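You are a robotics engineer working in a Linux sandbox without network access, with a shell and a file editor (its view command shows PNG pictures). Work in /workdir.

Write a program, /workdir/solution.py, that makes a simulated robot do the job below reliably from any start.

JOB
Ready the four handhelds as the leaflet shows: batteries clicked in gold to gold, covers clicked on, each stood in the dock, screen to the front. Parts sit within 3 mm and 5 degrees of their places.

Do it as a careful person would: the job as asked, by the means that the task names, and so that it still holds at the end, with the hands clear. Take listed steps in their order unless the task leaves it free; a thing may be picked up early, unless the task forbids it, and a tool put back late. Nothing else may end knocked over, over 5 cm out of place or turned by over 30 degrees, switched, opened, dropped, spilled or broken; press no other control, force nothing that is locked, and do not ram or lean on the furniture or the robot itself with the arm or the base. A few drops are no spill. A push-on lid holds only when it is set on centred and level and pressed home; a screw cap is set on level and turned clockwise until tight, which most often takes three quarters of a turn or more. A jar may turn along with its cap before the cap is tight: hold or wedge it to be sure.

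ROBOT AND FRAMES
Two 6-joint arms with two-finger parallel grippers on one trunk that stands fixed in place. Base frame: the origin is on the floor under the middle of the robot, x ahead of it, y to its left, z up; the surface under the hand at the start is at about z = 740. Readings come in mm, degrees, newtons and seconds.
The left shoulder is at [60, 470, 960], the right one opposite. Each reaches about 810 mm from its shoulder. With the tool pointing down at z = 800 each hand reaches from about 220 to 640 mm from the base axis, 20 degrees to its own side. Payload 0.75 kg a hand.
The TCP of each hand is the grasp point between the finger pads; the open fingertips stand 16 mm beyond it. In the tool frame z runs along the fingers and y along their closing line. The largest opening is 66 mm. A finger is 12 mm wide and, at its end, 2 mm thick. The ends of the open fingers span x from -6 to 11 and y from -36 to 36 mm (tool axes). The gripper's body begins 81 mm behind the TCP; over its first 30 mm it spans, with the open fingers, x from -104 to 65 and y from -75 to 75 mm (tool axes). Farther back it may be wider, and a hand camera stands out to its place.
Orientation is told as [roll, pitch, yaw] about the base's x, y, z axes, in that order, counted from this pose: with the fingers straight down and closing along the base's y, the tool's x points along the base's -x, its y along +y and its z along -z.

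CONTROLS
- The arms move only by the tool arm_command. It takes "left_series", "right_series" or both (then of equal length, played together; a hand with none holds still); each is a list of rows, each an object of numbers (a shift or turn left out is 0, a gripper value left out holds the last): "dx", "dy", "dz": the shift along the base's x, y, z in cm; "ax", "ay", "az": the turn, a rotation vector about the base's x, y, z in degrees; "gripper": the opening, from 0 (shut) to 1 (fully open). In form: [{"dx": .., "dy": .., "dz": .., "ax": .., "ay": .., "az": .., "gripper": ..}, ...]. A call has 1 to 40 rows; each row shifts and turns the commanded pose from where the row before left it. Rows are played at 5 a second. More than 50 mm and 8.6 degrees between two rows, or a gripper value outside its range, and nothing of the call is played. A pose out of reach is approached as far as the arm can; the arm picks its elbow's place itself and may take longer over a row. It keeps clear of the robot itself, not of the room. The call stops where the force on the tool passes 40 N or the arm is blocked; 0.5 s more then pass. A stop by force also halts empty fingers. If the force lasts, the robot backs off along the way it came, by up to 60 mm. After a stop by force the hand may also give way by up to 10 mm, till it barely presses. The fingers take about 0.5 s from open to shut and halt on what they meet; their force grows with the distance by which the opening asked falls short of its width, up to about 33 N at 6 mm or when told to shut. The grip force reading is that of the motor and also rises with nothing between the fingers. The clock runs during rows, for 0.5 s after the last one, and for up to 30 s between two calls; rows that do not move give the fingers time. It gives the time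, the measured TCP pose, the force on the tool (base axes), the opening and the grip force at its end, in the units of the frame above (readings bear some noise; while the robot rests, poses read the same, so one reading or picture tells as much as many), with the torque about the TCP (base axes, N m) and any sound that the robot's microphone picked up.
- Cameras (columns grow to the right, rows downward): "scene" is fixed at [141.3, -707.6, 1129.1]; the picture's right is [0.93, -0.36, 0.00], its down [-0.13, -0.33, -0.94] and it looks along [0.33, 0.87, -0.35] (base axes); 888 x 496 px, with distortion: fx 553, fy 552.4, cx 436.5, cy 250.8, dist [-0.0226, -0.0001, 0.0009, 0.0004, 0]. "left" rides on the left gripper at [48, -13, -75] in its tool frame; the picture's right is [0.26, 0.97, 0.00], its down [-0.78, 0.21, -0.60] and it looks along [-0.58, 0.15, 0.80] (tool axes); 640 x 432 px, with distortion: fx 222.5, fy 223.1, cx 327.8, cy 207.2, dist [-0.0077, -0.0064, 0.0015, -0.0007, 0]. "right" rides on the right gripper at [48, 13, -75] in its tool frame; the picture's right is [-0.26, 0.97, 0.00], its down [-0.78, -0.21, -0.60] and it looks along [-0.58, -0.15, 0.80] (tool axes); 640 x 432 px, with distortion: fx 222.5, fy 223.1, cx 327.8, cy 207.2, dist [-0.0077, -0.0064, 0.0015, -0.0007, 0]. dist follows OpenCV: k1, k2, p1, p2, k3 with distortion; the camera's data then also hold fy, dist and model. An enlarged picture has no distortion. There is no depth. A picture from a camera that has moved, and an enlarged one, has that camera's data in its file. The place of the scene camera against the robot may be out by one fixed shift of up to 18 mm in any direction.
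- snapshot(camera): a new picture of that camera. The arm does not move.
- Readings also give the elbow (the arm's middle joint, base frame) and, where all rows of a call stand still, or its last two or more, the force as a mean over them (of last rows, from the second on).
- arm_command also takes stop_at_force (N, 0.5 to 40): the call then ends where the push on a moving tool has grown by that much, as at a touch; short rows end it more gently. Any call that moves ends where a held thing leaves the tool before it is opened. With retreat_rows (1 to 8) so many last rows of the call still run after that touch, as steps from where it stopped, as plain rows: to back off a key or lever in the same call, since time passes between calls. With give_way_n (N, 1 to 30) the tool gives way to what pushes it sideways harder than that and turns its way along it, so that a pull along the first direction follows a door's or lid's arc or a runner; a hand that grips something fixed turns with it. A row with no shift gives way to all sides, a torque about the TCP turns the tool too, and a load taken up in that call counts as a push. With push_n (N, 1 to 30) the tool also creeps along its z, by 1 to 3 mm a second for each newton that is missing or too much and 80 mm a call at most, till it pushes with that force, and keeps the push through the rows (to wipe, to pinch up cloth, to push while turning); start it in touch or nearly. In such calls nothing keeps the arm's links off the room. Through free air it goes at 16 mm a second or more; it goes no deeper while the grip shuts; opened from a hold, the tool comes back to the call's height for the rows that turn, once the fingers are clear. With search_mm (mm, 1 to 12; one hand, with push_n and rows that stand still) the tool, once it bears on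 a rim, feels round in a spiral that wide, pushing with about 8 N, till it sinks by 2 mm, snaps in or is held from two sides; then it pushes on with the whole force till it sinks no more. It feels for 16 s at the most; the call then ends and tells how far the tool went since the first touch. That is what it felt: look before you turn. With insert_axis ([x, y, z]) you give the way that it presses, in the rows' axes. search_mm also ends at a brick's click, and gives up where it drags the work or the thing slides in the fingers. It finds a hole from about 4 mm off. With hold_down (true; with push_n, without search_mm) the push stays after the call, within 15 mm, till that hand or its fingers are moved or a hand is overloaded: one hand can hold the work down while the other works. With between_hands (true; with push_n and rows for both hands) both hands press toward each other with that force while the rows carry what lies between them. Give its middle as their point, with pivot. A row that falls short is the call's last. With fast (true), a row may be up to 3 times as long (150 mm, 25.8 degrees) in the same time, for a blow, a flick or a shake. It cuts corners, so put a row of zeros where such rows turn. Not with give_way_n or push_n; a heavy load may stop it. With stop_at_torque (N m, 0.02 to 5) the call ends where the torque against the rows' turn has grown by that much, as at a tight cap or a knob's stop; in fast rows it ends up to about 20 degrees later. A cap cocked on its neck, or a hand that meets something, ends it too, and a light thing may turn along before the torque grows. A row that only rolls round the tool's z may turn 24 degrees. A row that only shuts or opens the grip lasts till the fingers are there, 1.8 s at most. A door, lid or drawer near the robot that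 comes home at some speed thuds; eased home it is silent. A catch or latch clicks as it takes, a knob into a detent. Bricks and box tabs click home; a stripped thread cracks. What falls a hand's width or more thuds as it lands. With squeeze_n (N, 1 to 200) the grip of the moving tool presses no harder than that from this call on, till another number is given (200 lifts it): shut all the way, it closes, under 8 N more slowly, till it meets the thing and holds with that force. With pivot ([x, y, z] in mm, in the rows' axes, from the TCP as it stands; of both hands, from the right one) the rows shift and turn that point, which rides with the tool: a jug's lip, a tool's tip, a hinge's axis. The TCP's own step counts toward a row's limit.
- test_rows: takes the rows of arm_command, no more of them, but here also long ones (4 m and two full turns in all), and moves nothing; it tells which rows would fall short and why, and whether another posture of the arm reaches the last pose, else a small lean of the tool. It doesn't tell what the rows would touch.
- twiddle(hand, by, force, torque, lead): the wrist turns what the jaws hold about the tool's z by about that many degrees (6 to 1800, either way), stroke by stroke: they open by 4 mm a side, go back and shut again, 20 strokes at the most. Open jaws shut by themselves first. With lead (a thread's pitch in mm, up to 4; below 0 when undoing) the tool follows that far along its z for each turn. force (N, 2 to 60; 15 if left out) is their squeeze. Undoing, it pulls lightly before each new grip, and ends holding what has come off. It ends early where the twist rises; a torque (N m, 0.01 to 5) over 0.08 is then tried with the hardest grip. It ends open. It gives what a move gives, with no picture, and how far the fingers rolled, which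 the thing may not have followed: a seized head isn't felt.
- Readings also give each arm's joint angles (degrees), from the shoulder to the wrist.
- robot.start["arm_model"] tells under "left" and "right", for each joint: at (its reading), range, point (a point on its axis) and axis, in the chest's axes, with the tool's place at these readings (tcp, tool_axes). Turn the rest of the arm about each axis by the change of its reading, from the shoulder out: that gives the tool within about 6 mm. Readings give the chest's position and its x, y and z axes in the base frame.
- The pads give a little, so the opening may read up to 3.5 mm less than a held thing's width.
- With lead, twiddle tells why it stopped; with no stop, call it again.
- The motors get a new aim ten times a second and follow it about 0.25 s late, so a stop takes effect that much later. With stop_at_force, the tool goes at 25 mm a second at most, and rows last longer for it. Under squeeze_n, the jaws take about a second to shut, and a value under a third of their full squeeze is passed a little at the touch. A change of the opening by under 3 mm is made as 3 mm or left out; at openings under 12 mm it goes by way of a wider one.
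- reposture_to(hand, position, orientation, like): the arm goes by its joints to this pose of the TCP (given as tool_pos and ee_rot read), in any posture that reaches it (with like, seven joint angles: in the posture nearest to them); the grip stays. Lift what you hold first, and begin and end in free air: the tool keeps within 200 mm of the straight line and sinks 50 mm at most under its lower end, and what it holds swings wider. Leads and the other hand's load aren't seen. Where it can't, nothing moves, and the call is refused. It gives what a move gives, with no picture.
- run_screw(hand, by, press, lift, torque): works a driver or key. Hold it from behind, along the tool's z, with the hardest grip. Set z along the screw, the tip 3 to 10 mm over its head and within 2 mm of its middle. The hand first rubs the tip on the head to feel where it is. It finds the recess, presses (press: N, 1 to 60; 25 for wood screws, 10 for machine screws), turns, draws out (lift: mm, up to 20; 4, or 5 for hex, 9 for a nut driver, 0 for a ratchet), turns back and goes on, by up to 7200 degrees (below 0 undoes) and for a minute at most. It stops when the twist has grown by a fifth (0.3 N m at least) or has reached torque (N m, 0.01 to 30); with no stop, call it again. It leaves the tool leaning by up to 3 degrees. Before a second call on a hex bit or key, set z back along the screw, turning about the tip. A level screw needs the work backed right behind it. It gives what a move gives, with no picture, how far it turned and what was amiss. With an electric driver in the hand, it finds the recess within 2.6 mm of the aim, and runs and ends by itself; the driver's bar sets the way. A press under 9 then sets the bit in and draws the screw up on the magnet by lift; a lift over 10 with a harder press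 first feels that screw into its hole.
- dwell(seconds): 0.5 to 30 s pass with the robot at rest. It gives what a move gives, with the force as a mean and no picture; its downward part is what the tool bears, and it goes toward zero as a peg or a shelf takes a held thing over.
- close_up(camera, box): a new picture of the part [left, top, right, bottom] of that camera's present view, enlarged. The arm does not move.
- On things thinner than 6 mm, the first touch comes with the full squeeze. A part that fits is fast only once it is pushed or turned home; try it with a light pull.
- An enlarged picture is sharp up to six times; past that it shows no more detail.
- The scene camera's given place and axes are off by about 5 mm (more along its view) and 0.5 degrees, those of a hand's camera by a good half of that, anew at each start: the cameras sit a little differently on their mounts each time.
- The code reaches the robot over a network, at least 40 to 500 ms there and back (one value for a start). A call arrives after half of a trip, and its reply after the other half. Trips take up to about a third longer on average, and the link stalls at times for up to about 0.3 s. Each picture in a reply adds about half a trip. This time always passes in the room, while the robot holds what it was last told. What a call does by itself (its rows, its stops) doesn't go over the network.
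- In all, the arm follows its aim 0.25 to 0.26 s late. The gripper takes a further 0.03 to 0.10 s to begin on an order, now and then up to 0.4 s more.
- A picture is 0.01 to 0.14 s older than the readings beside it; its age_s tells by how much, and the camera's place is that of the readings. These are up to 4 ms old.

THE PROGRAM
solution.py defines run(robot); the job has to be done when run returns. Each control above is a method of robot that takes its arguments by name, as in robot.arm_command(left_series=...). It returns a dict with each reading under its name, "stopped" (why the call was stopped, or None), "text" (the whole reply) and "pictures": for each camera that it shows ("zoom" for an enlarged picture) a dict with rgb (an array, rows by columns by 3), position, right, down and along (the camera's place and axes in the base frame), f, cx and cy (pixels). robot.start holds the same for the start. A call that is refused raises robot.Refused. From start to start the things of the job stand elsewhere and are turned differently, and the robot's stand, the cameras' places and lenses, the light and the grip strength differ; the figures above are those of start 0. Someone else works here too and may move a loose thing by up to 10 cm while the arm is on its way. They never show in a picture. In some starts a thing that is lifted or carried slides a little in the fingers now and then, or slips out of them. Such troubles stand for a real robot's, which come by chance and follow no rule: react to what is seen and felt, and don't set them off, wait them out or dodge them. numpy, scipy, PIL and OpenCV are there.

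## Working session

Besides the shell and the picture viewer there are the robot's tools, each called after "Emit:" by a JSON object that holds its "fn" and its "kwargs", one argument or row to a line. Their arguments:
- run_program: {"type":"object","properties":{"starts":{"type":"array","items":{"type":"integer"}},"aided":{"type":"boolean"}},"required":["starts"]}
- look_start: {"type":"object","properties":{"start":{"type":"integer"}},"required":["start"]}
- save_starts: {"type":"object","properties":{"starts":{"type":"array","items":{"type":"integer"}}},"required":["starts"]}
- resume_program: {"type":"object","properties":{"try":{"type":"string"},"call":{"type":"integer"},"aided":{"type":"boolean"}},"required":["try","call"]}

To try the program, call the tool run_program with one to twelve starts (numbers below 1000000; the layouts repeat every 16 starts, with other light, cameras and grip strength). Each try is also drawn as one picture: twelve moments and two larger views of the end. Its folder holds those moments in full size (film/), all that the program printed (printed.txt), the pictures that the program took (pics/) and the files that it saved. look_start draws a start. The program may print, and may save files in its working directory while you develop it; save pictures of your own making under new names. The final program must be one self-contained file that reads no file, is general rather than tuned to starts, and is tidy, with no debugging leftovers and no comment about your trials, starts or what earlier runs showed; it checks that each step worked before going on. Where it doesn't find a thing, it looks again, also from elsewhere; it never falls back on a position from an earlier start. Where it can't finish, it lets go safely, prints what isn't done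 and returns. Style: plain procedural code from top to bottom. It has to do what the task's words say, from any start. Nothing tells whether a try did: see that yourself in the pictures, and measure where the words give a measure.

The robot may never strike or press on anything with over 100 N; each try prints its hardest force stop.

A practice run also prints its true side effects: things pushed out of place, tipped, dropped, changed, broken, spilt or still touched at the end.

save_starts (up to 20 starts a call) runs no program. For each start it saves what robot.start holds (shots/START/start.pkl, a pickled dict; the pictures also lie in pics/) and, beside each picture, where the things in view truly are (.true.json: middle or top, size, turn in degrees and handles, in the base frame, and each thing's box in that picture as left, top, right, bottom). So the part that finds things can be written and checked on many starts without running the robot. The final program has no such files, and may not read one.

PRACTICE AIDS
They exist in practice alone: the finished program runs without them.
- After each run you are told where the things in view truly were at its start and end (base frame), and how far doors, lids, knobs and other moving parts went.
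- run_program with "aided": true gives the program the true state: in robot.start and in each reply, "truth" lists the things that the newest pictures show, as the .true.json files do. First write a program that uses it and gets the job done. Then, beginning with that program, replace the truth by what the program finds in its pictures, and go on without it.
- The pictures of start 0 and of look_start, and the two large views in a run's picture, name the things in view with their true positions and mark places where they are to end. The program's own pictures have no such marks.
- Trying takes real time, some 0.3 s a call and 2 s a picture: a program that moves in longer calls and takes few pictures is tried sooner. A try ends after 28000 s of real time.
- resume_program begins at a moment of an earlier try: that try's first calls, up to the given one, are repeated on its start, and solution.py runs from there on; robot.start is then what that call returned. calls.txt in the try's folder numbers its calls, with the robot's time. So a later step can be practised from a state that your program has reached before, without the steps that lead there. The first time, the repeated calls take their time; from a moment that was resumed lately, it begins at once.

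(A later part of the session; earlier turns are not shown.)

```bash
cd /workdir && cat src/3_motion.py src/4_survey.py
```

```text
# ---------------------------------------------------------------- moving

ROW_KEYS = ("dx", "dy", "dz", "ax", "ay", "az")
DROOP = np.radians([0, 0.19, 0.13, 0, 0, 0])      # per N m: how far a joint rests from its command
GIVE = np.radians([0.25, 0.25, 0.25, 0.5, 0.5, 0.5])   # per N m: how far a joint yields to a push
STICK = 0.25 * DEG                                # how far the command leads before the first joint begins to move
UP = np.array([0, 0, 1.0])
OPEN = 66.0
DECK = (frame(-13, 0, 736), np.array([400, 1400, 200.0]))     # the robot's own base, with the margin that it keeps


BODY_BOXES = [(frame(-18, 0, -116), np.array([172, 150, 70])), (frame(50, 0, -80), np.array([36, 60, 30])),
              (frame(0, 0, -200), np.array([80, 80, 80]))]
BODY = np.concatenate([box_points(at, size, 30) for at, size in BODY_BOXES])


def hand_points(width):
    """Points on the hand's surface in the tool frame: the fingers first."""
    sections = np.array([finger_sections(width, side) for side in (-1, 1)])
    between = [sections[:, :-1] + share * np.diff(sections, axis=1) for share in (0, 0.25, 0.5, 0.75)]
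    return np.r_[np.reshape(between, (-1, 3)), BODY]


def obstacles(*ignored):
    return [DECK] + [box for thing in THINGS if not any(thing is other for other in ignored) for box in boxes_of(thing)]


def leaflet_zone():
    """The space behind the dock in which the leaflet stands."""
    feet = [frame(base["pose"][0, 3] + 110, base["pose"][1, 3], TABLE, pitch=15) for base in things("dock")]
    return [(foot @ frame(100, 0, 140), np.array([200, 640, 280])) for foot in feet]


def gap_between(points, boxes, result=200.0):
    """The least distance of the points from the boxes, unless the given result is less."""
    low, high = points.min(0), points.max(0)
    for at, size in boxes:
        if np.linalg.norm(np.clip(at[:3, 3], low, high) - at[:3, 3]) < np.linalg.norm(size) / 2 + result:
            beyond = np.abs((points - at[:3, 3]) @ at[:3, :3]) - size / 2
            gaps = np.linalg.norm(np.maximum(beyond, 0), axis=1) + np.minimum(beyond.max(1), 0)
            result = min(result, gaps.min())
    return result


def clearance(points, boxes):
    return gap_between(points, boxes, points[:, 2].min() - TABLE)


def moving_points(hand):
    """The hand and what it holds, in the tool frame."""
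    arm = ARMS[hand]
    load = boxes_of(arm["held"], inv(arm["grasp"])) if arm["held"] else []
    return np.concatenate([hand_points(arm["width"])] + [box_points(at, size, 20) for at, size in load])


def note(reply):
    """Takes in the readings of a reply; a held thing goes with its hand."""
    take_readings(reply)
    for hand, arm in ARMS.items():
        if arm["held"]:
            arm["held"]["pose"] = tool_now(hand) @ inv(arm["grasp"])
    return reply


def rows_between(hand, start, end, longest):
    """Rows that take the command from one set of joint angles straight to another."""
    count = 1
    while True:
        tools = [chain(hand, q)[0] for q in np.linspace(start, end, count + 1)]
        steps = np.array([difference(b, a) for a, b in zip(tools, tools[1:])]) / np.repeat([10, DEG], 3)
        excess = max(np.linalg.norm(steps[:, :3], axis=1).max() * 10 / longest,
                     np.linalg.norm(steps[:, 3:], axis=1).max() / 8.2)
        if excess <= 1:
            return [dict(zip(ROW_KEYS, map(float, step))) for step in steps]
        count = max(count + 1, int(count * excess))


def play(robot, hand, rows):
    """Plays rows and tells why they stopped, if they did; the commands then start afresh from where the arms are."""
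    arm = ARMS[hand]
    for first in range(0, len(rows), 40):
        try:
            reply = note(robot.arm_command(**{hand + "_series": rows[first:first + 40]}))
        except robot.Refused as refusal:
            reply = {"stopped": f"refused: {refusal}", "text": ""}
        arm["clicked"] |= "snap" in reply["text"]
        if reply["stopped"] or "out of reach" in reply["text"]:
            for either in ARMS:
                ARMS[either].update(aim=aim_for(either, ARMS[either]["q"]), adrift=True)
            return reply["stopped"] or "out of reach"
    return None


def command(robot, hand, aims, longest=45):
    """Sends the command through these joint angles."""
    arm = ARMS[hand]
    aims = [arm["aim"]] + [np.clip(aim, JOINT_MIN, JOINT_MAX) for aim in aims]
    arm["aim"] = aims[-1]
    stopped = play(robot, hand, [row for a, b in zip(aims, aims[1:]) for row in rows_between(hand, a, b, longest)])
    if stopped:
        raise Mishap(f"the {hand} hand was stopped: {stopped}")


def anchor(robot, hand):
    """Gives the present aim as an absolute pose, so that the relative rows count from a known one."""
    arm = ARMS[hand]
    tool = chain(hand, arm["aim"])[0]
    r = (tool @ DOWN)[:3, :3]
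    angles = np.array([np.arctan2(r[2, 1], r[2, 2]), -np.arcsin(r[2, 0]), np.arctan2(r[1, 0], r[0, 0])]) / DEG
    try:
        note(robot.reposture_to(hand=hand, position=tool[:3, 3].tolist(), orientation=angles.tolist(),
                                like=np.insert(arm["aim"] / DEG, 2, 0).tolist()))
        arm["adrift"] = False
    except robot.Refused:
        pass


def aim_for(hand, q):
    return q - DROOP * weight_torques(hand, q)


def route(hand, goal):
    """Joint angles for the lowest way to the goal that keeps clear of everything."""
    points, other = moving_points(hand), tool_now(OTHER[hand])
    boxes = obstacles(ARMS[hand]["held"]) + [(other @ at, size) for at, size in BODY_BOXES]
    start = tool_now(hand)
    lows = [apply(tool, points)[:, 2].min() for tool in (start, goal)]
    needed = min(18, *[clearance(apply(tool, points), boxes) - 4 for tool in (start, goal)])
    best = -np.inf, None
    for height in TABLE + np.array([45, 60, 80, 105, 140, 200]):
        ends = [solve(hand, raised(tool, max(0, height - low))) for tool, low in zip((start, goal), lows)]
        way = [ARMS[hand]["q"]]
        for q in np.linspace(*ends, 2 + int(np.abs(ends[1] - ends[0]).max() / (15 * DEG))):
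            tool = tool_at(hand, q)
            lack = height - apply(tool, points)[:, 2].min()
            lifted = solve(hand, raised(tool, lack)) if lack > 3 else q
            way.append(lifted if np.abs(lifted - q).max() < 45 * DEG else q)
        way.append(solve(hand, goal))
        least = min(clearance(apply(tool_at(hand, q), points), boxes)
                    for a, b in zip(way, way[1:]) for q in np.linspace(a, b, 4, endpoint=False))
        best = max(best, (least, way), key=lambda option: option[0])
        if least >= needed:
            break
    if best[0] < min(needed, 4):
        raise Mishap(f"the {hand} hand has no clear way")
    return [b for a, b in zip(best[1], best[1][1:]) if np.abs(b - a).max() > 1e-3] or best[1][-1:]


def travel(robot, hand, goal):
    """Goes through free air to within some millimetres of the goal."""
    command(robot, hand, [aim_for(hand, q) for q in route(hand, goal)])
    if ARMS[hand]["adrift"]:
        anchor(robot, hand)


def offset_from(hand, goal, back):
    """How far the tool is from the goal along the direction back, and across it."""
    error = tool_now(hand)[:3, 3] - goal[:3, 3]
    return error @ back, np.linalg.norm(np.cross(error, back))


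def approach(robot, hand, goal, back, gap, stride=12.0):
    """Closes in on the goal from the direction back, up to the gap, and steers the soft arm into line on the way.

    Tells whether it got there without meeting anything.
    """
    arm = ARMS[hand]
    for _ in range(20):
        height = offset_from(hand, goal, back)[0]
        if height < gap + 1 or arm["force"] @ back > 13:
            break
        level = solve(hand, shifted(goal, back * height))
        ahead = solve(hand, shifted(goal, back * (height - np.clip((height - gap + 2) / 2.5, 2, stride))))
        error = level - arm["q"]
        change = ahead - level + error * np.clip(offset_from(hand, goal, back)[1], 0.4, 0.75)
        aim, way = arm["aim"] + change, np.clip(change[0] / (0.15 * DEG), -1, 1)
        aim[0] = arm["q"][0] + change[0] + way * max((arm["aim"] - arm["q"])[0] * np.sign(way), STICK)
        command(robot, hand, [aim], longest=25)
    return offset_from(hand, goal, back)[0] < gap + 2.5


def slide(robot, hand, shift):
    """Takes the tool along the table by moving its command on, so that it keeps pressing down."""
    arm = ARMS[hand]
    goal = shifted(tool_now(hand), shift)
    for _ in range(3 + int(np.linalg.norm(shift) / 15)):
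        left = difference(goal, tool_now(hand))[:3] * [1, 1, 0]
        if left @ unit(shift) < 3:
            break
        step = unit(left) * min(15, np.linalg.norm(left))
        command(robot, hand, [arm["aim"] + solve(hand, shifted(tool_now(hand), step)) - arm["q"]], longest=6)


def back_off(robot, hand, shift):
    command(robot, hand, [aim_for(hand, solve(hand, shifted(tool_now(hand), shift)))], longest=15)


def press(robot, hand, back, force):
    """Goes on in short steps until something clicks or pushes back with the force.

    Once in touch, each joint is loaded by its share of a straight push, so that the work is not shoved aside.
    """
    arm = ARMS[hand]
    for _ in range(18):
        felt = arm["force"] @ back
        if arm["clicked"] or felt > force:
            break
        tool, points, axes = chain(hand, arm["q"])
        onward = solve(hand, shifted(tool_now(hand), -2.5 * back)) - arm["q"]
        harder = GIVE * (np.cross(axes, tool[:3, 3] - points) / 1000 @ (-2.8 * back))
        command(robot, hand, [arm["aim"] + onward + (harder - onward) * np.clip((felt - 3) / 4, 0, 1)])


def set_grip(robot, hand, width):
    play(robot, hand, [{"gripper": width / OPEN}, {}])


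def rest_pose(hand):
    return frame(300, 480 * SIDE[hand], 1000) @ DOWN


def park(robot, hand):
    if distance(tool_now(hand), rest_pose(hand)) > 40:
        travel(robot, hand, rest_pose(hand))


def look(robot, hand, box):
    note(robot.dwell(seconds=0.5))
    return make_view(hand, robot.close_up(camera=hand, box=box)["pictures"]["zoom"])


def look_at(robot, hand, *solids):
    """A close-up that frames these boxes."""
    f, centre = ARMS[hand]["lens"]
    corners = np.concatenate([box_points(at, size + 24, 1000) for at, size in solids])
    pixels = project({"f": f, "centre": centre}, apply(inv(tool_now(hand) @ mount(hand)), corners))
    whole = np.array([640, 432])
    low, high = np.clip(pixels.min(0), 0, whole), np.clip(pixels.max(0), 0, whole)
    size = whole * np.clip(((high - low) / whole).max(), 0.25, 1)
    corner = np.clip((low + high - size) / 2, 0, whole - size)
    return look(robot, hand, [int(v) for v in (*corner, *(corner + size))])


# ---------------------------------------------------------------- looking the table over

SURVEY_BOX = [60, 0, 580, 310]

# Where the left hand looks from, as x, y, z, roll, pitch and yaw; the right one mirrors it.
SURVEY = [(270, 500, 1000, 0, 0, 0), (450, 500, 990, 0, 0, -30), (430, 330, 970, 0, 15, -75),
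          (300, 300, 930, -20, 0, 35), (270, 130, 980, 0, 0, 0), (430, 110, 960, 0, -30, -10),
          (330, 40, 930, 0, -25, -150)]
SECOND_SURVEY = [(360, 620, 960, 0, 0, 20), (540, 540, 960, 0, -25, 0), (540, 300, 980, 0, -35, 0),
                 (420, 220, 930, 0, 0, 90), (340, 90, 900, 0, 0, 0), (360, 200, 910, 0, 0, -100),
                 (350, 420, 910, 0, 0, -140)]

COUNT = 4
LEVEL = spread_of(7, 7, 2, 0.7, 0.7, 6)
UNTRIED = spread_of(6, 6, 10, 2.5, 2.5, 6)
ANYHOW = spread_of(14, 14, 14, 25, 30, 25)
ROUGHLY = spread_of(4, 4, 5, 8, 12, 7)
ENDS = [frame(), HALF_TURN]
TURNS = ENDS + [OVER @ end for end in ENDS]
SIDES = [frame(), frame(pitch=90), frame(roll=90)]
AS_FOUND = spread_of(3, 3, 2, 0.5, 0.5, 1.5)
AS_LEFT = spread_of(4, 4, 4, 1.5, 1.5, 1.5)


def take_views(robot, poses):
    views = []
    for hand, s in SIDE.items():
        park(robot, OTHER[hand])
        set_grip(robot, hand, OPEN)
        for x, y, z, roll, pitch, yaw in poses:
            tool = frame(x, s * y, z, s * roll, pitch, s * yaw) @ DOWN
            while clearance(apply(tool, hand_points(OPEN)), obstacles()) < 30:
                tool = raised(tool, 15)
            travel(robot, hand, tool)
            views.append(look(robot, hand, SURVEY_BOX))
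    return views


def lacking():
    """What has to be somewhere but is not found, each as a kind and the parts that it has."""
    wanted = ([("dock", [])] + [("handheld", [part for part in PARTS if k < CLICKED.count(part)]) for k in range(COUNT)]
              + [(part, []) for part in PARTS for _ in range(CLICKED.count(part), COUNT)])
    for thing in THINGS:
        wanted.remove((thing["kind"], thing["parts"]))
    return wanted


def is_flat(thing):
    level = flat(thing, thing["pose"])
    return distance(thing["pose"], level) < 5 and angle(thing["pose"], level) < 8


def worth(fit):
    return fit["merit"] * fit["good"]


def sighting_of(view, thing, fit):
    return {"thing": thing, "local": inv(view["camera"]) @ fit["pose"], "info": fit["info"], "merit": fit["merit"]}


def sightings_in(view, kind, spread):
    """The things of the kind that this view alone shows lying on the table."""
    for guess in candidates(view, kind, TABLE + SIZE[kind][2], [COLOUR[kind]]):
        thing = new_thing(kind, guess)
        fit = max((locate([view], thing, guess @ turn, spread) for turn in ENDS[:2 - (kind == "cover")]), key=worth)
        if fit["good"]:
            yield sighting_of(view, dict(thing, pose=flat(thing, fit["pose"])), fit)


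def gather(views, radius):
    """Makes one thing of the sightings that lie within the radius of a better one."""
    THINGS.clear()
    for view, sighting in sorted([(v, s) for v in views for s in v["sightings"]], key=lambda pair: -pair[1]["merit"]):
        kind = sighting["thing"]["kind"]
        seen = flat(sighting["thing"], view["camera"] @ sighting["local"])
        near = [thing for thing in things(kind) if distance(thing["pose"], seen) < radius]
        if not near:
            THINGS.append(new_thing(kind, seen))
        sighting["thing"] = (near or THINGS[-1:])[0]
        if angle(sighting["thing"]["pose"], seen) > 90:
            sighting["local"] = sighting["local"] @ HALF_TURN


def calibrate_roughly(views):
    """A first calibration of the arms, by the small things that show in several views."""
    THINGS.clear()
    for hand in SIDE:
        calibrate_mount(hand, [view for view in views if view["hand"] == hand])
    for view in views:
        update_view(view)
        start_sketch(view)
        view["sightings"] = [sighting for kind in ["handheld"] + PARTS for sighting in sightings_in(view, kind, UNTRIED)]
    for radius in (0, 35, 25):
        gather(views, radius)
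        calibrate_arms(views)


def try_out(views, thing):
    """Fits the thing's edges in all views; one that lies flat is placed by the best of them."""
    fits = [locate([view], thing, thing["pose"], AS_FOUND if is_flat(thing) else AS_LEFT) for view in views]
    best = max(fits, key=worth)
    return dict(thing, pose=flat(thing, best["pose"])) if is_flat(thing) and best["good"] else thing, fits


def evidence(trial):
    return sum(map(worth, trial[1]))


def agreement(views, thing):
    """To what share the views bear out the colours that the thing would add to their sketches."""
    gain, change = gains(views, skin_of(thing), thing["pose"][None])
    return gain[0] / (change[0] + 1e-9)


def accept(views, supposed):
    """Keeps the supposed things whose edges and colours show best, as far as they are lacking; tells whether any was kept."""
    count = len(THINGS)
    for thing, fits in sorted([try_out(views, thing) for thing in supposed], key=evidence, reverse=True):
        stood = thing["slot"] is not None and not thing["on"]
        if ((thing["kind"], thing["parts"]) in lacking() and (stood or max(map(worth, fits)) > 20)
                and all(distance(thing["pose"], place) > 10 for place in other_places(thing))
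                and agreement(views, thing) > 0.45):
            THINGS.append(thing)
            for view, fit in zip(views, fits):
                sketch(view, thing)
                view["sightings"] += [sighting_of(view, thing, fit)] if fit["good"] else []
    return len(THINGS) > count


def showing(views, skin, poses):
    return [view for view in views if gains([view], skin, poses)[1].any()]


def sunk(points, poses):
    """For each of the poses, the share of the points that it puts into the table or a known thing."""
    placed = points @ poses[:, :3, :3].swapaxes(1, 2) + poses[:, None, :3, 3]
    inside = placed[..., 2] < TABLE - 1
    for at, size in obstacles():
        inside |= (np.abs(apply(inv(at), placed)) < size / 2 - 1.5).all(2)
    return inside.mean(1)


def climb(views, skin, poses):
    """Tries poses around these, in narrowing rounds, for the one that accounts for most of the views."""
    views = showing(views, skin, poses)
    for scale in (1, 0.7, 0.45, 0.3, 0.15, 0.08):
        for steps in ([nudged(frame(), step * ANYHOW * scale) for step in SCATTER[:70]], TURNS):
            poses = (poses[:, None] @ np.array(steps)).reshape(-1, 4, 4)
            merit = gains(views, skin, poses)[0] * np.exp(-3 * sunk(skin[0][::4], poses))
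            poses = poses[np.argsort(-merit)[:10]]
    return poses[0]


def settled(thing):
    """The thing laid level if it is nearly flat on the table, or else with what it rests on."""
    if is_flat(thing):
        return dict(thing, pose=flat(thing, thing["pose"]))
    points = box_points(thing["pose"], SIZE[thing["kind"]], 8)
    gaps = [(6, None)] + [(gap_between(points, boxes_of(other)), other) for other in THINGS]
    return dict(thing, on=min(gaps, key=lambda pair: pair[0])[1])


def hunt(views, kind, parts):
    """Looks for one more thing of the kind, however it may lie."""
    thing = new_thing(kind, frame(), parts)
    skin = skin_of(thing)
    colours = [colour for colour in set(skin[2]) if colour != LIGHT]
    seeds = [np.array([guess @ side @ turn for side in SIDES for turn in TURNS]) for view in views for lift in (0, 25, 70)
             for guess in candidates(view, kind, TABLE + SIZE[kind][2] + lift, colours)]
    seeds.sort(key=lambda poses: -gains(views, skin, poses)[0].max())
    found = []
    for poses in seeds:
        if len(found) < 3 and all(distance(poses[0], place) > 30 for pair in found for place in pair):
            found.append((poses[0], climb(views, skin, poses)))
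    for _, at in sorted(found, key=lambda pair: -gains(views, skin, pair[1][None])[0]):
        gain, near = gains(views, skin, at @ np.array(TURNS))[0], showing(views, skin, at[None])
        fits = [locate(near, thing, at @ turn, ROUGHLY) for turn, own in zip(TURNS, gain) if own > 0.75 * gain.max()]
        if accept(views, [settled(dict(thing, pose=fit["pose"])) for fit in fits]):
            break


def find_things(views, expected):
    """Looks for each thing where it is expected, and then anywhere."""
    THINGS.clear()
    for view in views:
        start_sketch(view)
        view["sightings"] = []
    if not accept(views, [thing for thing in expected if thing["kind"] == "dock"]):
        accept(views, [sighting["thing"] for view in views for sighting in sightings_in(view, "dock", 2 * LEVEL)])
    for kind in ["handheld"] + PARTS:
        accept(views, [thing for thing in expected if thing["kind"] == kind])
    for view in views:
        sketch_floor(view)
    for kind, parts in lacking():
        if kind != "dock":
            hunt(views, kind, parts)


def survey(robot):
    """Finds all things afresh, from further places too if one is lacking."""
    first = not GROUND
    views = take_views(robot, SURVEY)
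    if first:
        calibrate_roughly(views)
    expected = [dict(thing, pose=thing["pose"] @ turn) for thing in THINGS for turn in ENDS[:1 + first]
                if is_flat(thing) or thing["slot"] is not None]
    find_things(views, expected)
    if lacking():
        views += take_views(robot, SECOND_SURVEY)
        find_things(views, expected)
    if first:
        calibrate_arms(views)
        GROUND.extend(point[:2] for thing in THINGS for point in box_points(*boxes_of(thing)[0], 1000))
```

```bash
cd /workdir && sed -n 350,402p src/1_base.py && sed -n 1,62p src/2_vision.py
```

```text
    kind, parts = thing["kind"], thing["parts"]
    if kind == "handheld":
        rim = [(frame(22.5 * s, 0, 8), np.array([8, 100, 4])) for s in (-1, 1)]
        rim += [(frame(0, 6.1 + 33.4 * s, 8), np.array([50, 8, 4])) for s in (-1, 1)]
        solid = [(frame(z=-2.5), np.array([51, 143, 11]))] + [(SEAT[part], SIZE[part] - 1.6) for part in parts[-1:]]
        return sample_edges(handheld_edges(parts), 3), rim + solid
    if kind == "dock":
        walls = [(cup @ frame(yaw=turn) @ frame(0, 3 - depth / 2, -height / 2 - 1), np.array([width - 2, 4, height]))
                 for cup in CUPS for turn, width, depth, height in WALLS]
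        return sample_edges(dock_edges(), 4), walls
    if from_below:
        return sample_edges(underside_edges(kind), 3), []
    return sample_edges(battery_edges(frame()) if kind == "battery" else cover_edges(frame()), 3), []


def new_thing(kind, at, parts=(), slot=None, on=None):
    """A handheld may have parts and stand in a slot of the dock; a thing that is not seated may be on another."""
    return {"kind": kind, "pose": at, "parts": list(parts), "slot": slot, "on": on}


def things(kind):
    return [thing for thing in THINGS if thing["kind"] == kind]


def other_places(thing):
    """The poses of the other things of its kind, loose or fitted."""
    fitted = [other["pose"] @ SEAT[thing["kind"]] for other in THINGS if thing["kind"] in other["parts"]]
    return fitted + [other["pose"] for other in things(thing["kind"]) if other is not thing]


def docked():
    return [handheld for handheld in things("handheld") if handheld["slot"] is not None]


def slot_pose(slot):
    return things("dock")[0]["pose"] @ SLOTS[slot]


def forget(thing):
    THINGS[:] = [other for other in THINGS if other is not thing]


def inset(at):
    """How far the pose lies within the area that is known to be table."""
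    return cv2.pointPolygonTest(cv2.convexHull(np.float32(GROUND)), (float(at[0, 3]), float(at[1, 3])), True)


def flat(thing, at):
    """The pose of the thing when it lies level on the table near this pose, with the same face up."""
    level = frame(at[0, 3], at[1, 3], yaw=np.arctan2(-at[0, 1], at[1, 1]) / DEG, pitch=180 * (at[2, 2] < 0))
    return raised(level, TABLE - min(place[2, 3] - size[2] / 2 for place, size in boxes_of(thing, level)))


# ---------------------------------------------------------------- seeing

CONTRAST = np.array([0.5, 0.35, 0.45])
RAIL = 0.78     # the gripper's rail hides what lies farther below the optical axis than this slope
SCATTER = np.random.default_rng(0).uniform(-1, 1, (900, 6)) * (np.arange(900) > 0)[:, None]


def make_view(hand, picture):
    """A picture as yellowness, blueness and brightness, with the pixels that the fingers leave free."""
    rgb = cv2.GaussianBlur(picture["rgb"].astype(np.float32), (0, 0), 0.8)
    total = rgb.sum(2) + 30
    yellow = 3 * (rgb[..., :2].mean(2) - rgb[..., 2]) / total
    arm = ARMS[hand]
    view = {"hand": hand, "q": arm["q"], "width": arm["width"], "image": np.dstack([yellow, -yellow, np.log(total)]),
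            "f": picture["f"], "centre": np.array([picture["cx"], picture["cy"]])}
    update_view(view)
    return view


def update_view(view):
    """Places the view's camera by the present calibration and masks the gripper."""
    hand = view["hand"]
    view["camera"] = tool_at(hand, view["q"]) @ mount(hand)
    free = np.ones(view["image"].shape[:2], np.uint8)
    free[max(0, int(view["centre"][1] + RAIL * view["f"])):] = 0
    for side in (-1, 1):
        corners = project(view, apply(inv(mount(hand)), finger_sections(view["width"], side)))
        for k in range(len(corners) - 1):
            hull = cv2.convexHull(corners[k:k + 2].reshape(-1, 2).round().astype(np.int32))
            cv2.fillConvexPoly(free, hull, 0)
    free = cv2.erode(free, np.ones((5, 5), np.uint8), borderValue=0)
    view["free"] = free.astype(bool)


def project(view, points):
    return points[..., :2] / np.maximum(points[..., 2:], 5.0) * view["f"] + view["centre"]


def lookup(image, pixels, *channel):
    column = np.clip(pixels[..., 0] + 0.5, 0, image.shape[1] - 1).astype(int)
    row = np.clip(pixels[..., 1] + 0.5, 0, image.shape[0] - 1).astype(int)
    return image[(row, column, *channel)]


def entry(eye, rays, at, size):
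    """At what multiple of its length each ray from the eye enters the box; infinite if it passes by."""
    start, rays = apply(inv(at), eye), rays @ at[:3, :3] + 1e-9
    a, b = (-size / 2 - start) / rays, (size / 2 - start) / rays
    enter, leave = np.minimum(a, b).max(-1), np.maximum(a, b).min(-1)
    return np.where((enter < leave) & (leave > 0), enter, np.inf)


def hidden(eye, points, boxes):
    result = np.zeros(len(points), bool)
    for at, size in boxes:
        result |= entry(eye, points - eye, at, size) < 1
    return result


def facing_edges(view, model, at, boxes):
    """The model's edge points that no solid hides, in the camera's frame, with their outward directions."""
    local = inv(view["camera"]) @ at
```

```bash
cd /workdir && cat src/5_plan.py
```

```text
# ---------------------------------------------------------------- planning grasps

HOVER = 45.0
TIP_DEPTH = {"battery": 1.5, "cover": -2.0, "handheld": -3.5}     # lowest fingertip, from the thing's middle


def opening_for(thing):
    return min(OPEN, SIZE[thing["kind"]][0] + 20)


def fingertips(lean, flip):
    """The tool with its fingertips on the origin, closing along x; a positive lean lifts the camera over them."""
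    tool = frame(yaw=-90 if flip else 90) @ frame(pitch=lean) @ DOWN @ frame(-3, 0, -11)
    return raised(tool, -apply(tool, finger_sections(0, 1)[0])[:, 2].min())


def grasp_on(kind, along, lean, flip):
    """The tool in the thing's frame, closing across its width."""
    return frame(0, along, TIP_DEPTH[kind]) @ fingertips(lean, flip)


def part_grasps(kind):
    """Grasps of a battery or cover, each with a cost for its lean and for being off the middle."""
    return [(grasp_on(kind, along, lean, flip), (lean / (13 if lean > 0 else 10)) ** 2 + abs(along) / 2)
            for along in (0, -12, 12) for lean in (0, -10, 10, -20, 20, -28, 30, -36) for flip in (False, True)]


# Grasps of a part that lies upside down, near the end at which the camera is.
TURNING = [(OVER @ end @ frame(0, 13, -2) @ fingertips(lean, True), (lean / 13) ** 2)
           for end in (frame(), HALF_TURN) for lean in (0, -10, 10, -20, 20, -28, 30)]


def strain(hand, tool, thing, *near, back=UP):
    """A cost for having the hand there, open around the thing or else shut: for joints near their limits and tight gaps."""
    room = min(spare(hand, tool), spare(hand, shifted(tool, back * HOVER)) + 3)
    if room < 6:
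        return np.inf
    points = apply(tool, hand_points(opening_for(thing) if thing else 0))
    fingers, body = points[:-len(BODY)], points[-len(BODY):]
    finger_gap, body_gap = clearance(fingers, obstacles(thing, *near)), clearance(body, obstacles(thing))
    if finger_gap < 2 or body_gap < 5:
        return np.inf
    return (max(0, 24 - room) ** 2 / 40 + max(0, 6 - finger_gap) + max(0, 20 - body_gap) / 3
            + max(0, 5 - clearance(body, leaflet_zone())) / 4)


def strains(thing, at, grasps, *near):
    """The strain of every grasp for either hand, with the thing at this pose."""
    return np.array([[strain(hand, at @ grasp, thing, *near) + cost / 2 for grasp, cost in grasps] for hand in SIDE])


def cheapest(costs, grasps):
    row, column = np.unravel_index(costs.argmin(), costs.shape)
    return costs[row, column], list(SIDE)[row], grasps[column][0]


def seats(kind):
    return [SEAT[kind], SEAT[kind] @ HALF_TURN] if kind == "cover" else [SEAT[kind]]


def rests(kind, handheld):
    """Where a part can lie crosswise on a handheld, to be taken up afresh."""
    top = [raised(SEAT[part], SIZE[part][2] / 2) for part in handheld["parts"]] or [frame(0, -48, 10)]
    return [raised(top[-1], SIZE[kind][2] / 2) @ frame(yaw=turn) for turn in (-90, 90)]


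def needing(kind):
    return [handheld for handheld in things("handheld") if handheld["parts"] == PARTS[:PARTS.index(kind)]]


def plan_part(kind):
    """The next move of a part, as hand, grasp, part, handheld and the place on it: its seat or a rest on the way."""
    grasps, parts, needy = part_grasps(kind), things(kind), needing(kind)
    takes = [strains(part, part["pose"], grasps, part["on"]) for part in parts]
    resting = [part for part in parts if part["on"]]
    puts = [[(strains(parts[0], handheld["pose"] @ seat, grasps, handheld, *resting), handheld, seat) for seat in seats(kind)]
            for handheld in needy]
    stops = [(strains(parts[0], handheld["pose"] @ rest, grasps, handheld), handheld, rest)
             for handheld in things("handheld") for rest in rests(kind, handheld)
             if not any(part["on"] is handheld for part in parts)]
    moves = {}
    for (i, part), j in product(enumerate(parts), range(len(needy))):
        options = []
        for put, handheld, seat in puts[j]:
            cost, hand, grasp = cheapest(takes[i] + put, grasps)
            options.append((cost, (hand, grasp, part, handheld, seat)))
            for stop, other, rest in stops:
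                cost, hand, grasp = cheapest(takes[i] + stop, grasps)
                cost += (0.5 * (stop + put).min() + 6 + 6 * (kind not in other["parts"]) + 50 * (other is handheld)
                         + 200 * bool(part["on"]))
                options.append((cost, (hand, grasp, part, other, rest)))
        moves[i, j] = min(options, key=lambda option: option[0])
    count = min(len(parts), len(needy))
    pairs = min((list(zip(some, others)) for some in permutations(range(len(parts)), count)
                 for others in combinations(range(len(needy)), count)),
                key=lambda pairs: sum(min(moves[pair][0], 1000) for pair in pairs))
    return best_of((moves[i, j][0] - 100 * bool(parts[i]["on"]), moves[i, j][1]) for i, j in pairs)


def is_free(thing, at, margin):
    return gap_between(box_points(at, SIZE[thing["kind"]], 15), obstacles(thing)) > margin


def touches(kind):
    """Ways to set the shut fingertips on either face of a part, each with a cost."""
    return [(face @ frame(x, y, SIZE[kind][2] / 2, yaw=turn) @ fingertips(lean, False),
             (lean / 20) ** 2 + np.hypot(x, y) / 4)
            for face in (frame(), OVER) for x, y in ((0, 0), (0, 16), (0, -16), (9, 0), (-9, 0))
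            for turn in range(0, 360, 30) for lean in (0, -20, 20, 36)]


def drags(part):
    """Ways to slide the part over free table with shut fingertips: the cost, where it ends, and how it is done."""
    for hand in SIDE:
        cost, touch = min(((strain(hand, raised(part["pose"] @ tool, 6), None) + cost, tool)
                           for tool, cost in touches(part["kind"])), key=lambda option: option[0])
        for length, turn in product((50, 80, 120), range(0, 360, 30)):
            shift = rot([0, 0, turn * DEG]) @ [length, 0, 0]
            end = shifted(part["pose"], shift)
            total = cost + strain(hand, end @ touch, None, part) + length / 20
            if np.isfinite(total) and inset(end) > 10 and all(
                    is_free(part, shifted(part["pose"], shift * share), 20 * share - 5) for share in (0.25, 0.5, 0.75, 1)):
                yield total, flat(part, end), (hand, part, touch, shift)


def best_of(options):
    cost, choice = min(options, key=lambda option: option[0], default=(np.inf, None))
    return choice if np.isfinite(cost) else None


def plan_drag(kind):
    """How a part that cannot be grasped can be slid to where it can."""
    grasps = part_grasps(kind) + TURNING
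    stuck = [part for part in things(kind) if np.isinf(strains(part, part["pose"], grasps, part["on"]).min())]
    return best_of((cost + strains(part, end, grasps).min(), way) for part in stuck for cost, end, way in drags(part))


def free_spots(thing, near):
    """Poses on the table that leave room around the thing, with its present face up; the nearest come first."""
    now = flat(thing, near)
    places = [frame(x, y, now[2, 3]) for x in range(270, 671, 25) for y in range(-650, 651, 25)]
    places = [place for place in places if inset(place) > SIZE[thing["kind"]][1] / 3] + [pose(np.eye(3), now[:3, 3])]
    for place, turn in sorted(product(places, range(-180, 180, 30)),
                              key=lambda spot: distance(spot[0], now) + abs(spot[1]) / 2):
        at = place @ frame(yaw=turn) @ pose(now[:3, :3], [0, 0, 0])
        if is_free(thing, at, 22):
            yield at


def handheld_grasps(alongs, leans, flips, skews):
    """Grasps of a handheld from its back and from its screen, each with a cost."""
    return [(face @ frame(z=-abs(skew) / 4, pitch=skew) @ grasp_on("handheld", along, lean, flip),
             (lean / 14) ** 2 + abs(along - alongs[0]) / 5)
            for face, along, lean, flip, skew in product((frame(), OVER), alongs, leans, flips, skews)]


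def face_of(grasp):
    """1 for a grasp from the back, -1 for one from the screen."""
    return -np.sign(grasp[2, 2])


def is_skew(grasp):
    """A skew grasp takes two opposite edges. It reaches a far slot, but holds the handheld only while that is upright."""
    return abs(grasp[2, 1]) > 0.1


LIFTING = handheld_grasps((0, -15), (0, -12, 12, -24, 24, 34), (False, True), (0,))
DOCKING = handheld_grasps((48,), (0, -10, -20, -30), (True,), (0, 13, -13))     # near the upper end, camera above it
NOT_SKEW = np.array([np.inf if is_skew(grasp) else 0 for grasp, _ in DOCKING])
INSERTION = 62.0

# Where the left hand may give a thing to the right one: x, y, z, turn, tilt and roll.
MEETINGS = list(product((330, 390, 440), (0, -50, 50), (915, 960), (0, -15, 15), (0, 15, 30), (0, -45, 45)))
SKEW_MEETINGS = list(product((330, 290), (0, 50, 100), (960, 1000), (-55, -70), (15, 0), (0,)))


def slot_strains(handheld, slot):
    """The strain of every docking grasp for either hand in the slot; skew ones count only where no other will do."""
    at = slot_pose(slot)
    costs = np.array([[strain(hand, at @ grasp, handheld, back=at[:3, 1] * INSERTION / HOVER) + cost / 2
                       if spare(hand, at @ grasp @ frame(z=-HOVER)) > 3 else np.inf
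                       for grasp, cost in DOCKING] for hand in SIDE])
    return costs + NOT_SKEW if np.isfinite(costs + NOT_SKEW).any() else costs


def stays_upright(hand, grasp, start, end):
    way = np.linspace(solve(hand, start @ grasp), solve(hand, end @ grasp), 6)
    return all((tool_at(hand, q) @ inv(grasp))[2, 1] > np.cos(36 * DEG) for q in way)


def plan_meeting(giver, given, taken, thing, slot=None):
    """Where a thing can pass from one grasp to another, upright between the hands, maybe on its way to a slot."""
    s, taker, options = SIDE[giver], OTHER[giver], []
    for x, y, z, turn, tilt, roll in SKEW_MEETINGS if is_skew(taken) else MEETINGS:
        at = frame(x, s * y, z, yaw=s * turn) @ frame(roll=90 + s * tilt) @ frame(pitch=180 * (s * face_of(given) > 0))
        at = at @ frame(yaw=roll + 180 * (taken[1, 0] < 0))
        tools = [(hand, at @ grasp @ frame(z=-gap)) for hand, grasp in ((giver, given), (taker, taken)) for gap in (0, 70)]
        room = min(spare(hand, tool) for hand, tool in tools)
        detour = z - 915 + abs(roll) + abs(y) / 2 + abs(turn) + 2 * max(0, 70 - inset(at))
        options.append((max(0, 26 - room) + detour / 25, room, at, tools))
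    for _, room, at, tools in sorted(options, key=lambda option: option[0]):
        if (room > 10 and all(clearance(apply(tool, hand_points(OPEN)), obstacles(thing)) > 22 for _, tool in tools)
                and (not is_skew(taken) or stays_upright(taker, taken, at, raised(slot_pose(slot), INSERTION)))):
            return at
    return None


def plan_turn(kind):
    """How a part that lies upside down can pass to the other hand: hand, grasp, the other hand's grasp and part."""
    options = [(cost, hand, grasp, part) for part in things(kind)
               for hand, costs in zip(SIDE, strains(part, part["pose"], TURNING, part["on"]))
               for cost, (grasp, _) in zip(costs, TURNING) if np.isfinite(cost)]
    for _, hand, grasp, part in sorted(options, key=lambda option: option[0]):
        taken = frame(yaw=180 * (grasp[1, 0] < 0)) @ frame(0, -11, -2) @ fingertips(-10, True)
        if plan_meeting(hand, grasp, taken, part) is not None:
            return hand, grasp, taken, part
    return None


def ways_to_dock(handheld, at, puts):
    """From this pose to each slot: the cost, the hand and grasp that pick up and, if another, the grasp that docks."""
    direct, lifts, ways = strains(handheld, at, DOCKING, handheld["on"]), strains(handheld, at, LIFTING, handheld["on"]), []
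    underside = np.array([0 if face_of(grasp) * at[2, 2] < 0 else np.inf for grasp, _ in DOCKING])
    for slot, put in puts.items():
        ways.append((*cheapest(direct + put + NOT_SKEW, DOCKING), None, handheld, slot))
        for hand, lift, take in zip(SIDE, lifts, put[::-1] + underside):
            cost = lift.min() + take.min() + 5
            move = hand, LIFTING[lift.argmin()][0], DOCKING[take.argmin()][0], handheld, slot
            if np.isfinite(cost) and not (is_skew(move[2]) and plan_meeting(*move) is None):
                ways.append((cost, *move))
    return ways


def undocked():
    return [handheld for handheld in things("handheld") if handheld["parts"] == PARTS and handheld["slot"] is None]


def plan_for_slots(puts):
    """The best move toward one of these slots: straight there, or to a spot in the middle if that is hard."""
    ways = [way for handheld in undocked() for way in ways_to_dock(handheld, handheld["pose"], puts)]
    if min(way[0] for way in ways) > 30:
        middle = min((frame(x) for x in range(330, 500, 20)), key=lambda at: max(0, 70 - inset(at)))[:3, 3]
        for handheld in undocked():
            lifts = strains(handheld, handheld["pose"], LIFTING, handheld["on"])
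            for spot in islice(free_spots(handheld, pose(handheld["pose"][:3, :3], middle)), 0, 600, 7):
                cost, hand, grasp = cheapest(lifts + strains(handheld, spot, LIFTING), LIFTING)
                if cost < 30:
                    cost += min(way[0] for way in ways_to_dock(handheld, spot, puts)) + 15
                    ways.append((cost, hand, grasp, None, handheld, spot))
    return best_of((way[0], way[1:]) for way in ways)


def plan_handheld():
    """The next move of a handheld: hand, grasp, the other hand's grasp, handheld, and a slot or a spot on the way.

    Far slots come first, while there are still handhelds to choose from.
    """
    taken = [handheld["slot"] for handheld in docked()]
    puts = {slot: slot_strains(undocked()[0], slot) for slot in range(len(SLOTS)) if slot not in taken}
    far = {slot: put for slot, put in puts.items() if np.isinf(put + NOT_SKEW).all()}
    return far and plan_for_slots(far) or plan_for_slots(puts)
```

```bash
cd /workdir && cat src/6_steps.py
```

```text
# ---------------------------------------------------------------- handling things

ON_TABLE = spread_of(5, 5, 3, 0.7, 0.7, 4)
ON_TOP = spread_of(5, 5, 4, 3, 3, 4)
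STANDING = spread_of(7, 7, 3, 0.6, 0.6, 1.5)       # for the dock, which is taken to be level
NEARLY = spread_of(2, 2, 1.5, 0.5, 0.5, 1.5)
IN_FINGERS = spread_of(1.5, 3, 2.5, 5, 2, 2)
FROM_AFAR = spread_of(7, 7, 7, 2.5, 2.5, 2.5)      # for a thing that was last seen in another posture of the arms
RIM = {"battery": 5.0, "cover": 9.0}               # how far above its seat a part rests that has missed it
DOCK_BIAS = 1.1                                    # the dock's dark edges make it look so much nearer than it is
AIMS = [(0, 0), (0, 0), (0.7, 0.7), (-0.7, -0.7), (0.7, -0.7), (-0.7, 0.7), (0, 0)]


def search(view, thing, spread):
    guess = flat(thing, thing["pose"]) if thing["kind"] == "dock" else thing["pose"]
    return max((locate([view], thing, guess, spread, scope) for scope in (1, 0.5, 1.6)), key=lambda fit: fit["merit"])


def see(view, thing, spread):
    """Corrects the thing's pose from the view; tells whether it was found.

    A fit far from the expected pose has to be a clear one. The dock's dark back and a thing between the fingers
    show fewer of their edges.
    """
    fit = search(view, thing, spread)
    if not fit["good"]:
        wide = search(view, thing, 2.5 * spread)
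        needed = 0.38 if thing["kind"] == "dock" else 0.5 if any(arm["held"] is thing for arm in ARMS.values()) else 1
        if wide["good"] and wide["share"] > 0.8 and wide["count"] > fit["count"]:
            fit = wide
        elif fit["count"] < 50 or fit["share"] < needed:
            return False
    thing["pose"] = fit["pose"]
    for hand, arm in ARMS.items():
        if arm["held"] is thing:
            arm["grasp"] = inv(thing["pose"]) @ tool_now(hand)
    return True


def inspect(robot, hand, thing=None, spread=None):
    """Looks at what the hand holds and at another thing, and corrects their poses."""
    sought = [pair for pair in ((ARMS[hand]["held"], IN_FINGERS), (thing, spread)) if pair[0]]
    view = look_at(robot, hand, *[boxes_of(thing)[0] for thing, _ in sought])
    for thing, spread in sought:
        if not see(view, thing, spread):
            raise Mishap(f"the {thing['kind']} is not where it was")


def close_in(robot, hand, goal, back, gap):
    if not approach(robot, hand, goal, back, gap, stride=5):
        raise Mishap(f"something is in the way of the {hand} hand")


def holds(hand, thing):
    return abs(ARMS[hand]["width"] - SIZE[thing["kind"]][0] + 1) < 4


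def close_on(robot, hand, thing):
    set_grip(robot, hand, 0)
    if not holds(hand, thing):
        set_grip(robot, hand, opening_for(thing))
        raise Mishap(f"the {hand} hand did not get hold of the {thing['kind']}")
    ARMS[hand].update(held=thing, grasp=inv(thing["pose"]) @ tool_now(hand))


def pick(robot, hand, thing, grasp):
    park(robot, OTHER[hand])
    set_grip(robot, hand, opening_for(thing))
    travel(robot, hand, raised(thing["pose"] @ grasp, HOVER))
    for spread, gap in ((ON_TOP if thing["on"] else ON_TABLE, 22), (NEARLY, 0)):
        inspect(robot, hand, thing, spread)
        close_in(robot, hand, thing["pose"] @ grasp, UP, gap)
    close_on(robot, hand, thing)
    thing.update(on=None, origin=thing["pose"])
    back_off(robot, hand, UP * 35)
    inspect(robot, hand)


def let_go(robot, hand, back):
    """Eases the push, opens and draws back."""
    arm = ARMS[hand]
    back_off(robot, hand, np.zeros(3))
    thing, arm["held"] = arm["held"], None
    set_grip(robot, hand, opening_for(thing))
    back_off(robot, hand, back * HOVER)


def lower(robot, hand, at):
    """Lowers what the hand holds until it rests; tells whether that is at this pose."""
    ARMS[hand]["clicked"] = False
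    goal = at @ ARMS[hand]["grasp"]
    if approach(robot, hand, goal, UP, 2):
        press(robot, hand, UP, 6)
    return offset_from(hand, goal, UP)[0] < 8


def set_down(robot, hand, spots):
    """Lays what the hand holds on the first of the spots that it reaches and finds empty, or else right below."""
    arm = ARMS[hand]
    thing = arm["held"]
    for spot in islice((spot for spot in spots if strain(hand, raised(spot @ arm["grasp"], 4), thing) < 12), 4):
        travel(robot, hand, raised(spot @ arm["grasp"], HOVER))
        if lower(robot, hand, spot):
            break
        back_off(robot, hand, UP * HOVER)
    else:
        lower(robot, hand, raised(thing["pose"], -clearance(apply(tool_now(hand), moving_points(hand)), obstacles(thing))))
    let_go(robot, hand, UP)
    thing["pose"] = flat(thing, thing["pose"])


def drag(robot, hand, part, touch, shift):
    """Presses the shut fingertips on the part and slides it over the table."""
    park(robot, OTHER[hand])
    set_grip(robot, hand, OPEN)
    travel(robot, hand, raised(part["pose"] @ touch, HOVER))
    inspect(robot, hand, part, ON_TABLE)
    ARMS[hand]["clicked"] = False
    set_grip(robot, hand, 0)
    approach(robot, hand, part["pose"] @ touch, UP, 2)
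    press(robot, hand, UP, 7)
    slide(robot, hand, shift)
    part.update(pose=flat(part, shifted(part["pose"], shift)), on=None)
    back_off(robot, hand, UP * HOVER)
    set_grip(robot, hand, OPEN)
    inspect(robot, hand, part, ON_TABLE * 2)


def bring(robot, hand, handheld, place, gap):
    """Brings the held part over a place on the handheld, to within the gap; gives the tool's pose at the place."""
    for spread, left in ((ON_TABLE, 10), (NEARLY, 0)):
        inspect(robot, hand, handheld, spread)
        goal = handheld["pose"] @ place @ ARMS[hand]["grasp"]
        if spare(hand, goal) < 1:
            raise Mishap(f"the {hand} hand cannot reach the handheld")
        approach(robot, hand, goal, UP, gap + left, stride=6)
    return goal


def fit_part(robot, hand, part, handheld, seat):
    """Lowers the part into its seat, anew if it lands on the rim, and presses it until it clicks.

    A part that is in but does not click is left there, to be taken up with a better hold.
    """
    arm, kind = ARMS[hand], part["kind"]
    arm["clicked"] = False
    for x, y in AIMS:
        goal = bring(robot, hand, handheld, seat @ frame(x, y), RIM[kind] + 2)
        press(robot, hand, UP, 9)
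        if arm["clicked"] or offset_from(hand, goal, UP)[0] < RIM[kind] / 2:
            break
        back_off(robot, hand, np.zeros(3))
        back_off(robot, hand, UP * 32)
    else:
        raise Mishap(f"the {kind} does not go into its seat")
    try:
        press(robot, hand, UP, 32)
    finally:
        part["on"] = handheld
        if arm["clicked"]:
            forget(part)
            handheld["parts"].append(kind)
            CLICKED.append(kind)
        let_go(robot, hand, UP)
    inspect(robot, hand, handheld, ON_TABLE)


def move_part(robot, hand, grasp, part, handheld, place):
    """Takes a part to its seat in the handheld, or to a rest on it."""
    pick(robot, hand, part, grasp)
    travel(robot, hand, raised(handheld["pose"] @ place @ ARMS[hand]["grasp"], 42))
    if any(angle(place, seat) < 1 for seat in seats(part["kind"])):
        fit_part(robot, hand, part, handheld, place)
    else:
        bring(robot, hand, handheld, place, 3)
        lower(robot, hand, handheld["pose"] @ place)
        part["on"] = handheld
        let_go(robot, hand, UP)


def hand_over(robot, giver, grasp, slot=None):
    """The other hand takes the held thing by this grasp."""
    taker, thing = OTHER[giver], ARMS[giver]["held"]
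    meeting = plan_meeting(giver, ARMS[giver]["grasp"], grasp, thing, slot)
    if meeting is None:
        raise Mishap("the hands cannot meet")
    travel(robot, giver, meeting @ ARMS[giver]["grasp"])
    set_grip(robot, taker, OPEN)
    travel(robot, taker, thing["pose"] @ grasp @ frame(z=-68))
    for spread, gap in ((FROM_AFAR, 36), (NEARLY, 0)):
        inspect(robot, taker, thing, spread)
        goal = thing["pose"] @ grasp
        close_in(robot, taker, goal, -goal[:3, 2], gap)
    close_on(robot, taker, thing)
    let_go(robot, giver, -tool_now(giver)[:3, 2])
    park(robot, giver)
    inspect(robot, taker)


def turn_over(robot, hand, grasp, other_grasp, part):
    """Passes a part that lies upside down to the other hand, which lays it down the right way up."""
    pick(robot, hand, part, grasp)
    hand_over(robot, hand, other_grasp)
    set_down(robot, OTHER[hand], free_spots(part, frame(420, -200 * SIDE[hand])))
    survey(robot)


def stands_at(handheld, place, height=0.0):
    """Whether the handheld is at this place of the dock, or up to so much above it."""
    place = things("dock")[0]["pose"] @ place
    above = np.clip(apply(inv(place), handheld["pose"][:3, 3])[1], 0, height)
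    return distance(handheld["pose"], place @ frame(0, above)) < 5 and angle(handheld["pose"], place) < 6


def dock(robot, hand, slot):
    """Slides the held handheld down a cup and lets it lean on the rear wall."""
    arm, handheld, base = ARMS[hand], ARMS[hand]["held"], things("dock")[0]
    place = SLOTS[slot] @ frame(0, -74, 0.7 - DOCK_BIAS * face_of(arm["grasp"]), roll=-2.5) @ frame(0, 74)
    up = slot_pose(slot)[:3, 1]
    travel(robot, hand, shifted(base["pose"] @ place @ arm["grasp"], up * (INSERTION + 10)))
    arm["clicked"] = False
    for _ in range(4):
        for gap in (46, 2):
            inspect(robot, hand, base, STANDING)
            goal = base["pose"] @ place @ arm["grasp"]
            approach(robot, hand, goal, up, gap, stride=8)
        press(robot, hand, up, 6)
        if 2.5 < offset_from(hand, goal, up)[0] < 15:
            press(robot, hand, up, 14)
        inspect(robot, hand, base, STANDING)
        if stands_at(handheld, place, 4):
            break
        back_off(robot, hand, up * (INSERTION + 5 - offset_from(hand, goal, up)[0]))
    else:
        raise Mishap("the handheld does not go into the dock")
    handheld.update(slot=slot, on=base)
    let_go(robot, hand, -tool_now(hand)[:3, 2])
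    handheld["pose"] = slot_pose(slot) @ LEAN
    view = look_at(robot, hand, boxes_of(handheld)[0], boxes_of(base)[1 + slot])
    if not (see(view, base, STANDING) and see(view, handheld, AS_LEFT) and stands_at(handheld, SLOTS[slot] @ LEAN)):
        raise Mishap("the handheld does not stand properly in the dock")
    handheld["on"] = None


def move_handheld(robot, hand, grasp, other_grasp, handheld, target):
    """Takes a handheld into a slot of the dock, or to a spot from which it can be docked."""
    pick(robot, hand, handheld, grasp)
    if other_grasp is not None:
        hand_over(robot, hand, other_grasp, target)
        hand = OTHER[hand]
    if isinstance(target, int):
        dock(robot, hand, target)
    else:
        set_down(robot, hand, [target])


# ---------------------------------------------------------------- the job

ROUNDS = 16     # how often the table is looked over at the most
MOVES = 30      # how many moves are made at the most before it is looked over again


def withdraw(robot):
    """Gets both hands clear, and lays down what they still hold."""
    for hand, arm in sorted(ARMS.items(), key=lambda item: bool(item[1]["held"])):
        if arm["held"]:
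            set_grip(robot, hand, 0)
        if arm["held"] and not holds(hand, arm["held"]):
            arm["held"] = None
        thing = arm["held"]
        if not thing:
            if clearance(apply(tool_now(hand), moving_points(hand)), obstacles()) < 25:
                back_off(robot, hand, -tool_now(hand)[:3, 2] * HOVER)
            park(robot, hand)
            continue
        if clearance(apply(tool_now(hand), moving_points(hand)), obstacles(thing)) < 15:
            back_off(robot, hand, (thing["pose"][:3, 1] if thing["pose"][2, 1] > 0.8 else UP) * HOVER)
        face = pose(thing["origin"][:3, :3], thing["origin"][:3, 3])
        set_down(robot, hand, free_spots(thing, face if face[2, 2] * face_of(arm["grasp"]) > 0 else face @ OVER))


def next_move():
    """The step that brings the job on, with its arguments: batteries come first, then covers, then the dock."""
    plans = [(step, plan, [kind]) for kind in PARTS if things(kind) and needing(kind)
             for step, plan in ((move_part, plan_part), (turn_over, plan_turn), (drag, plan_drag))]
    if undocked() and things("dock"):
        plans.append((move_handheld, plan_handheld, []))
    for step, plan, subject in plans:
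        arguments = plan(*subject)
        if arguments:
            return step, arguments
    return None, None


def work(robot):
    """Goes on with the job for as long as a move can be found; tells whether any was made."""
    for count in range(MOVES):
        step, arguments = next_move()
        if not step:
            return count > 0
        step(robot, *arguments)
    return True


def report():
    """Prints what is not done."""
    for kind in PARTS:
        if CLICKED.count(kind) < COUNT:
            print(f"Not done: {COUNT - CLICKED.count(kind)} of the handhelds have no {kind} clicked in.")
    standing = sum(not handheld["on"] for handheld in docked())
    if standing < COUNT:
        print(f"Not done: {COUNT - standing} of the handhelds do not stand in the dock.")


def run(robot):
    start_arms(robot.start)
    for _ in range(ROUNDS):
        try:
            if THINGS:
                withdraw(robot)
            survey(robot)
            if not work(robot):
                break
        except (Mishap, robot.Refused) as mishap:
            print(f"Looking the table over again: {mishap}.")
    try:
        withdraw(robot)
    except (Mishap, robot.Refused) as mishap:
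        print(f"The hands are not clear: {mishap}.")
    report()
```

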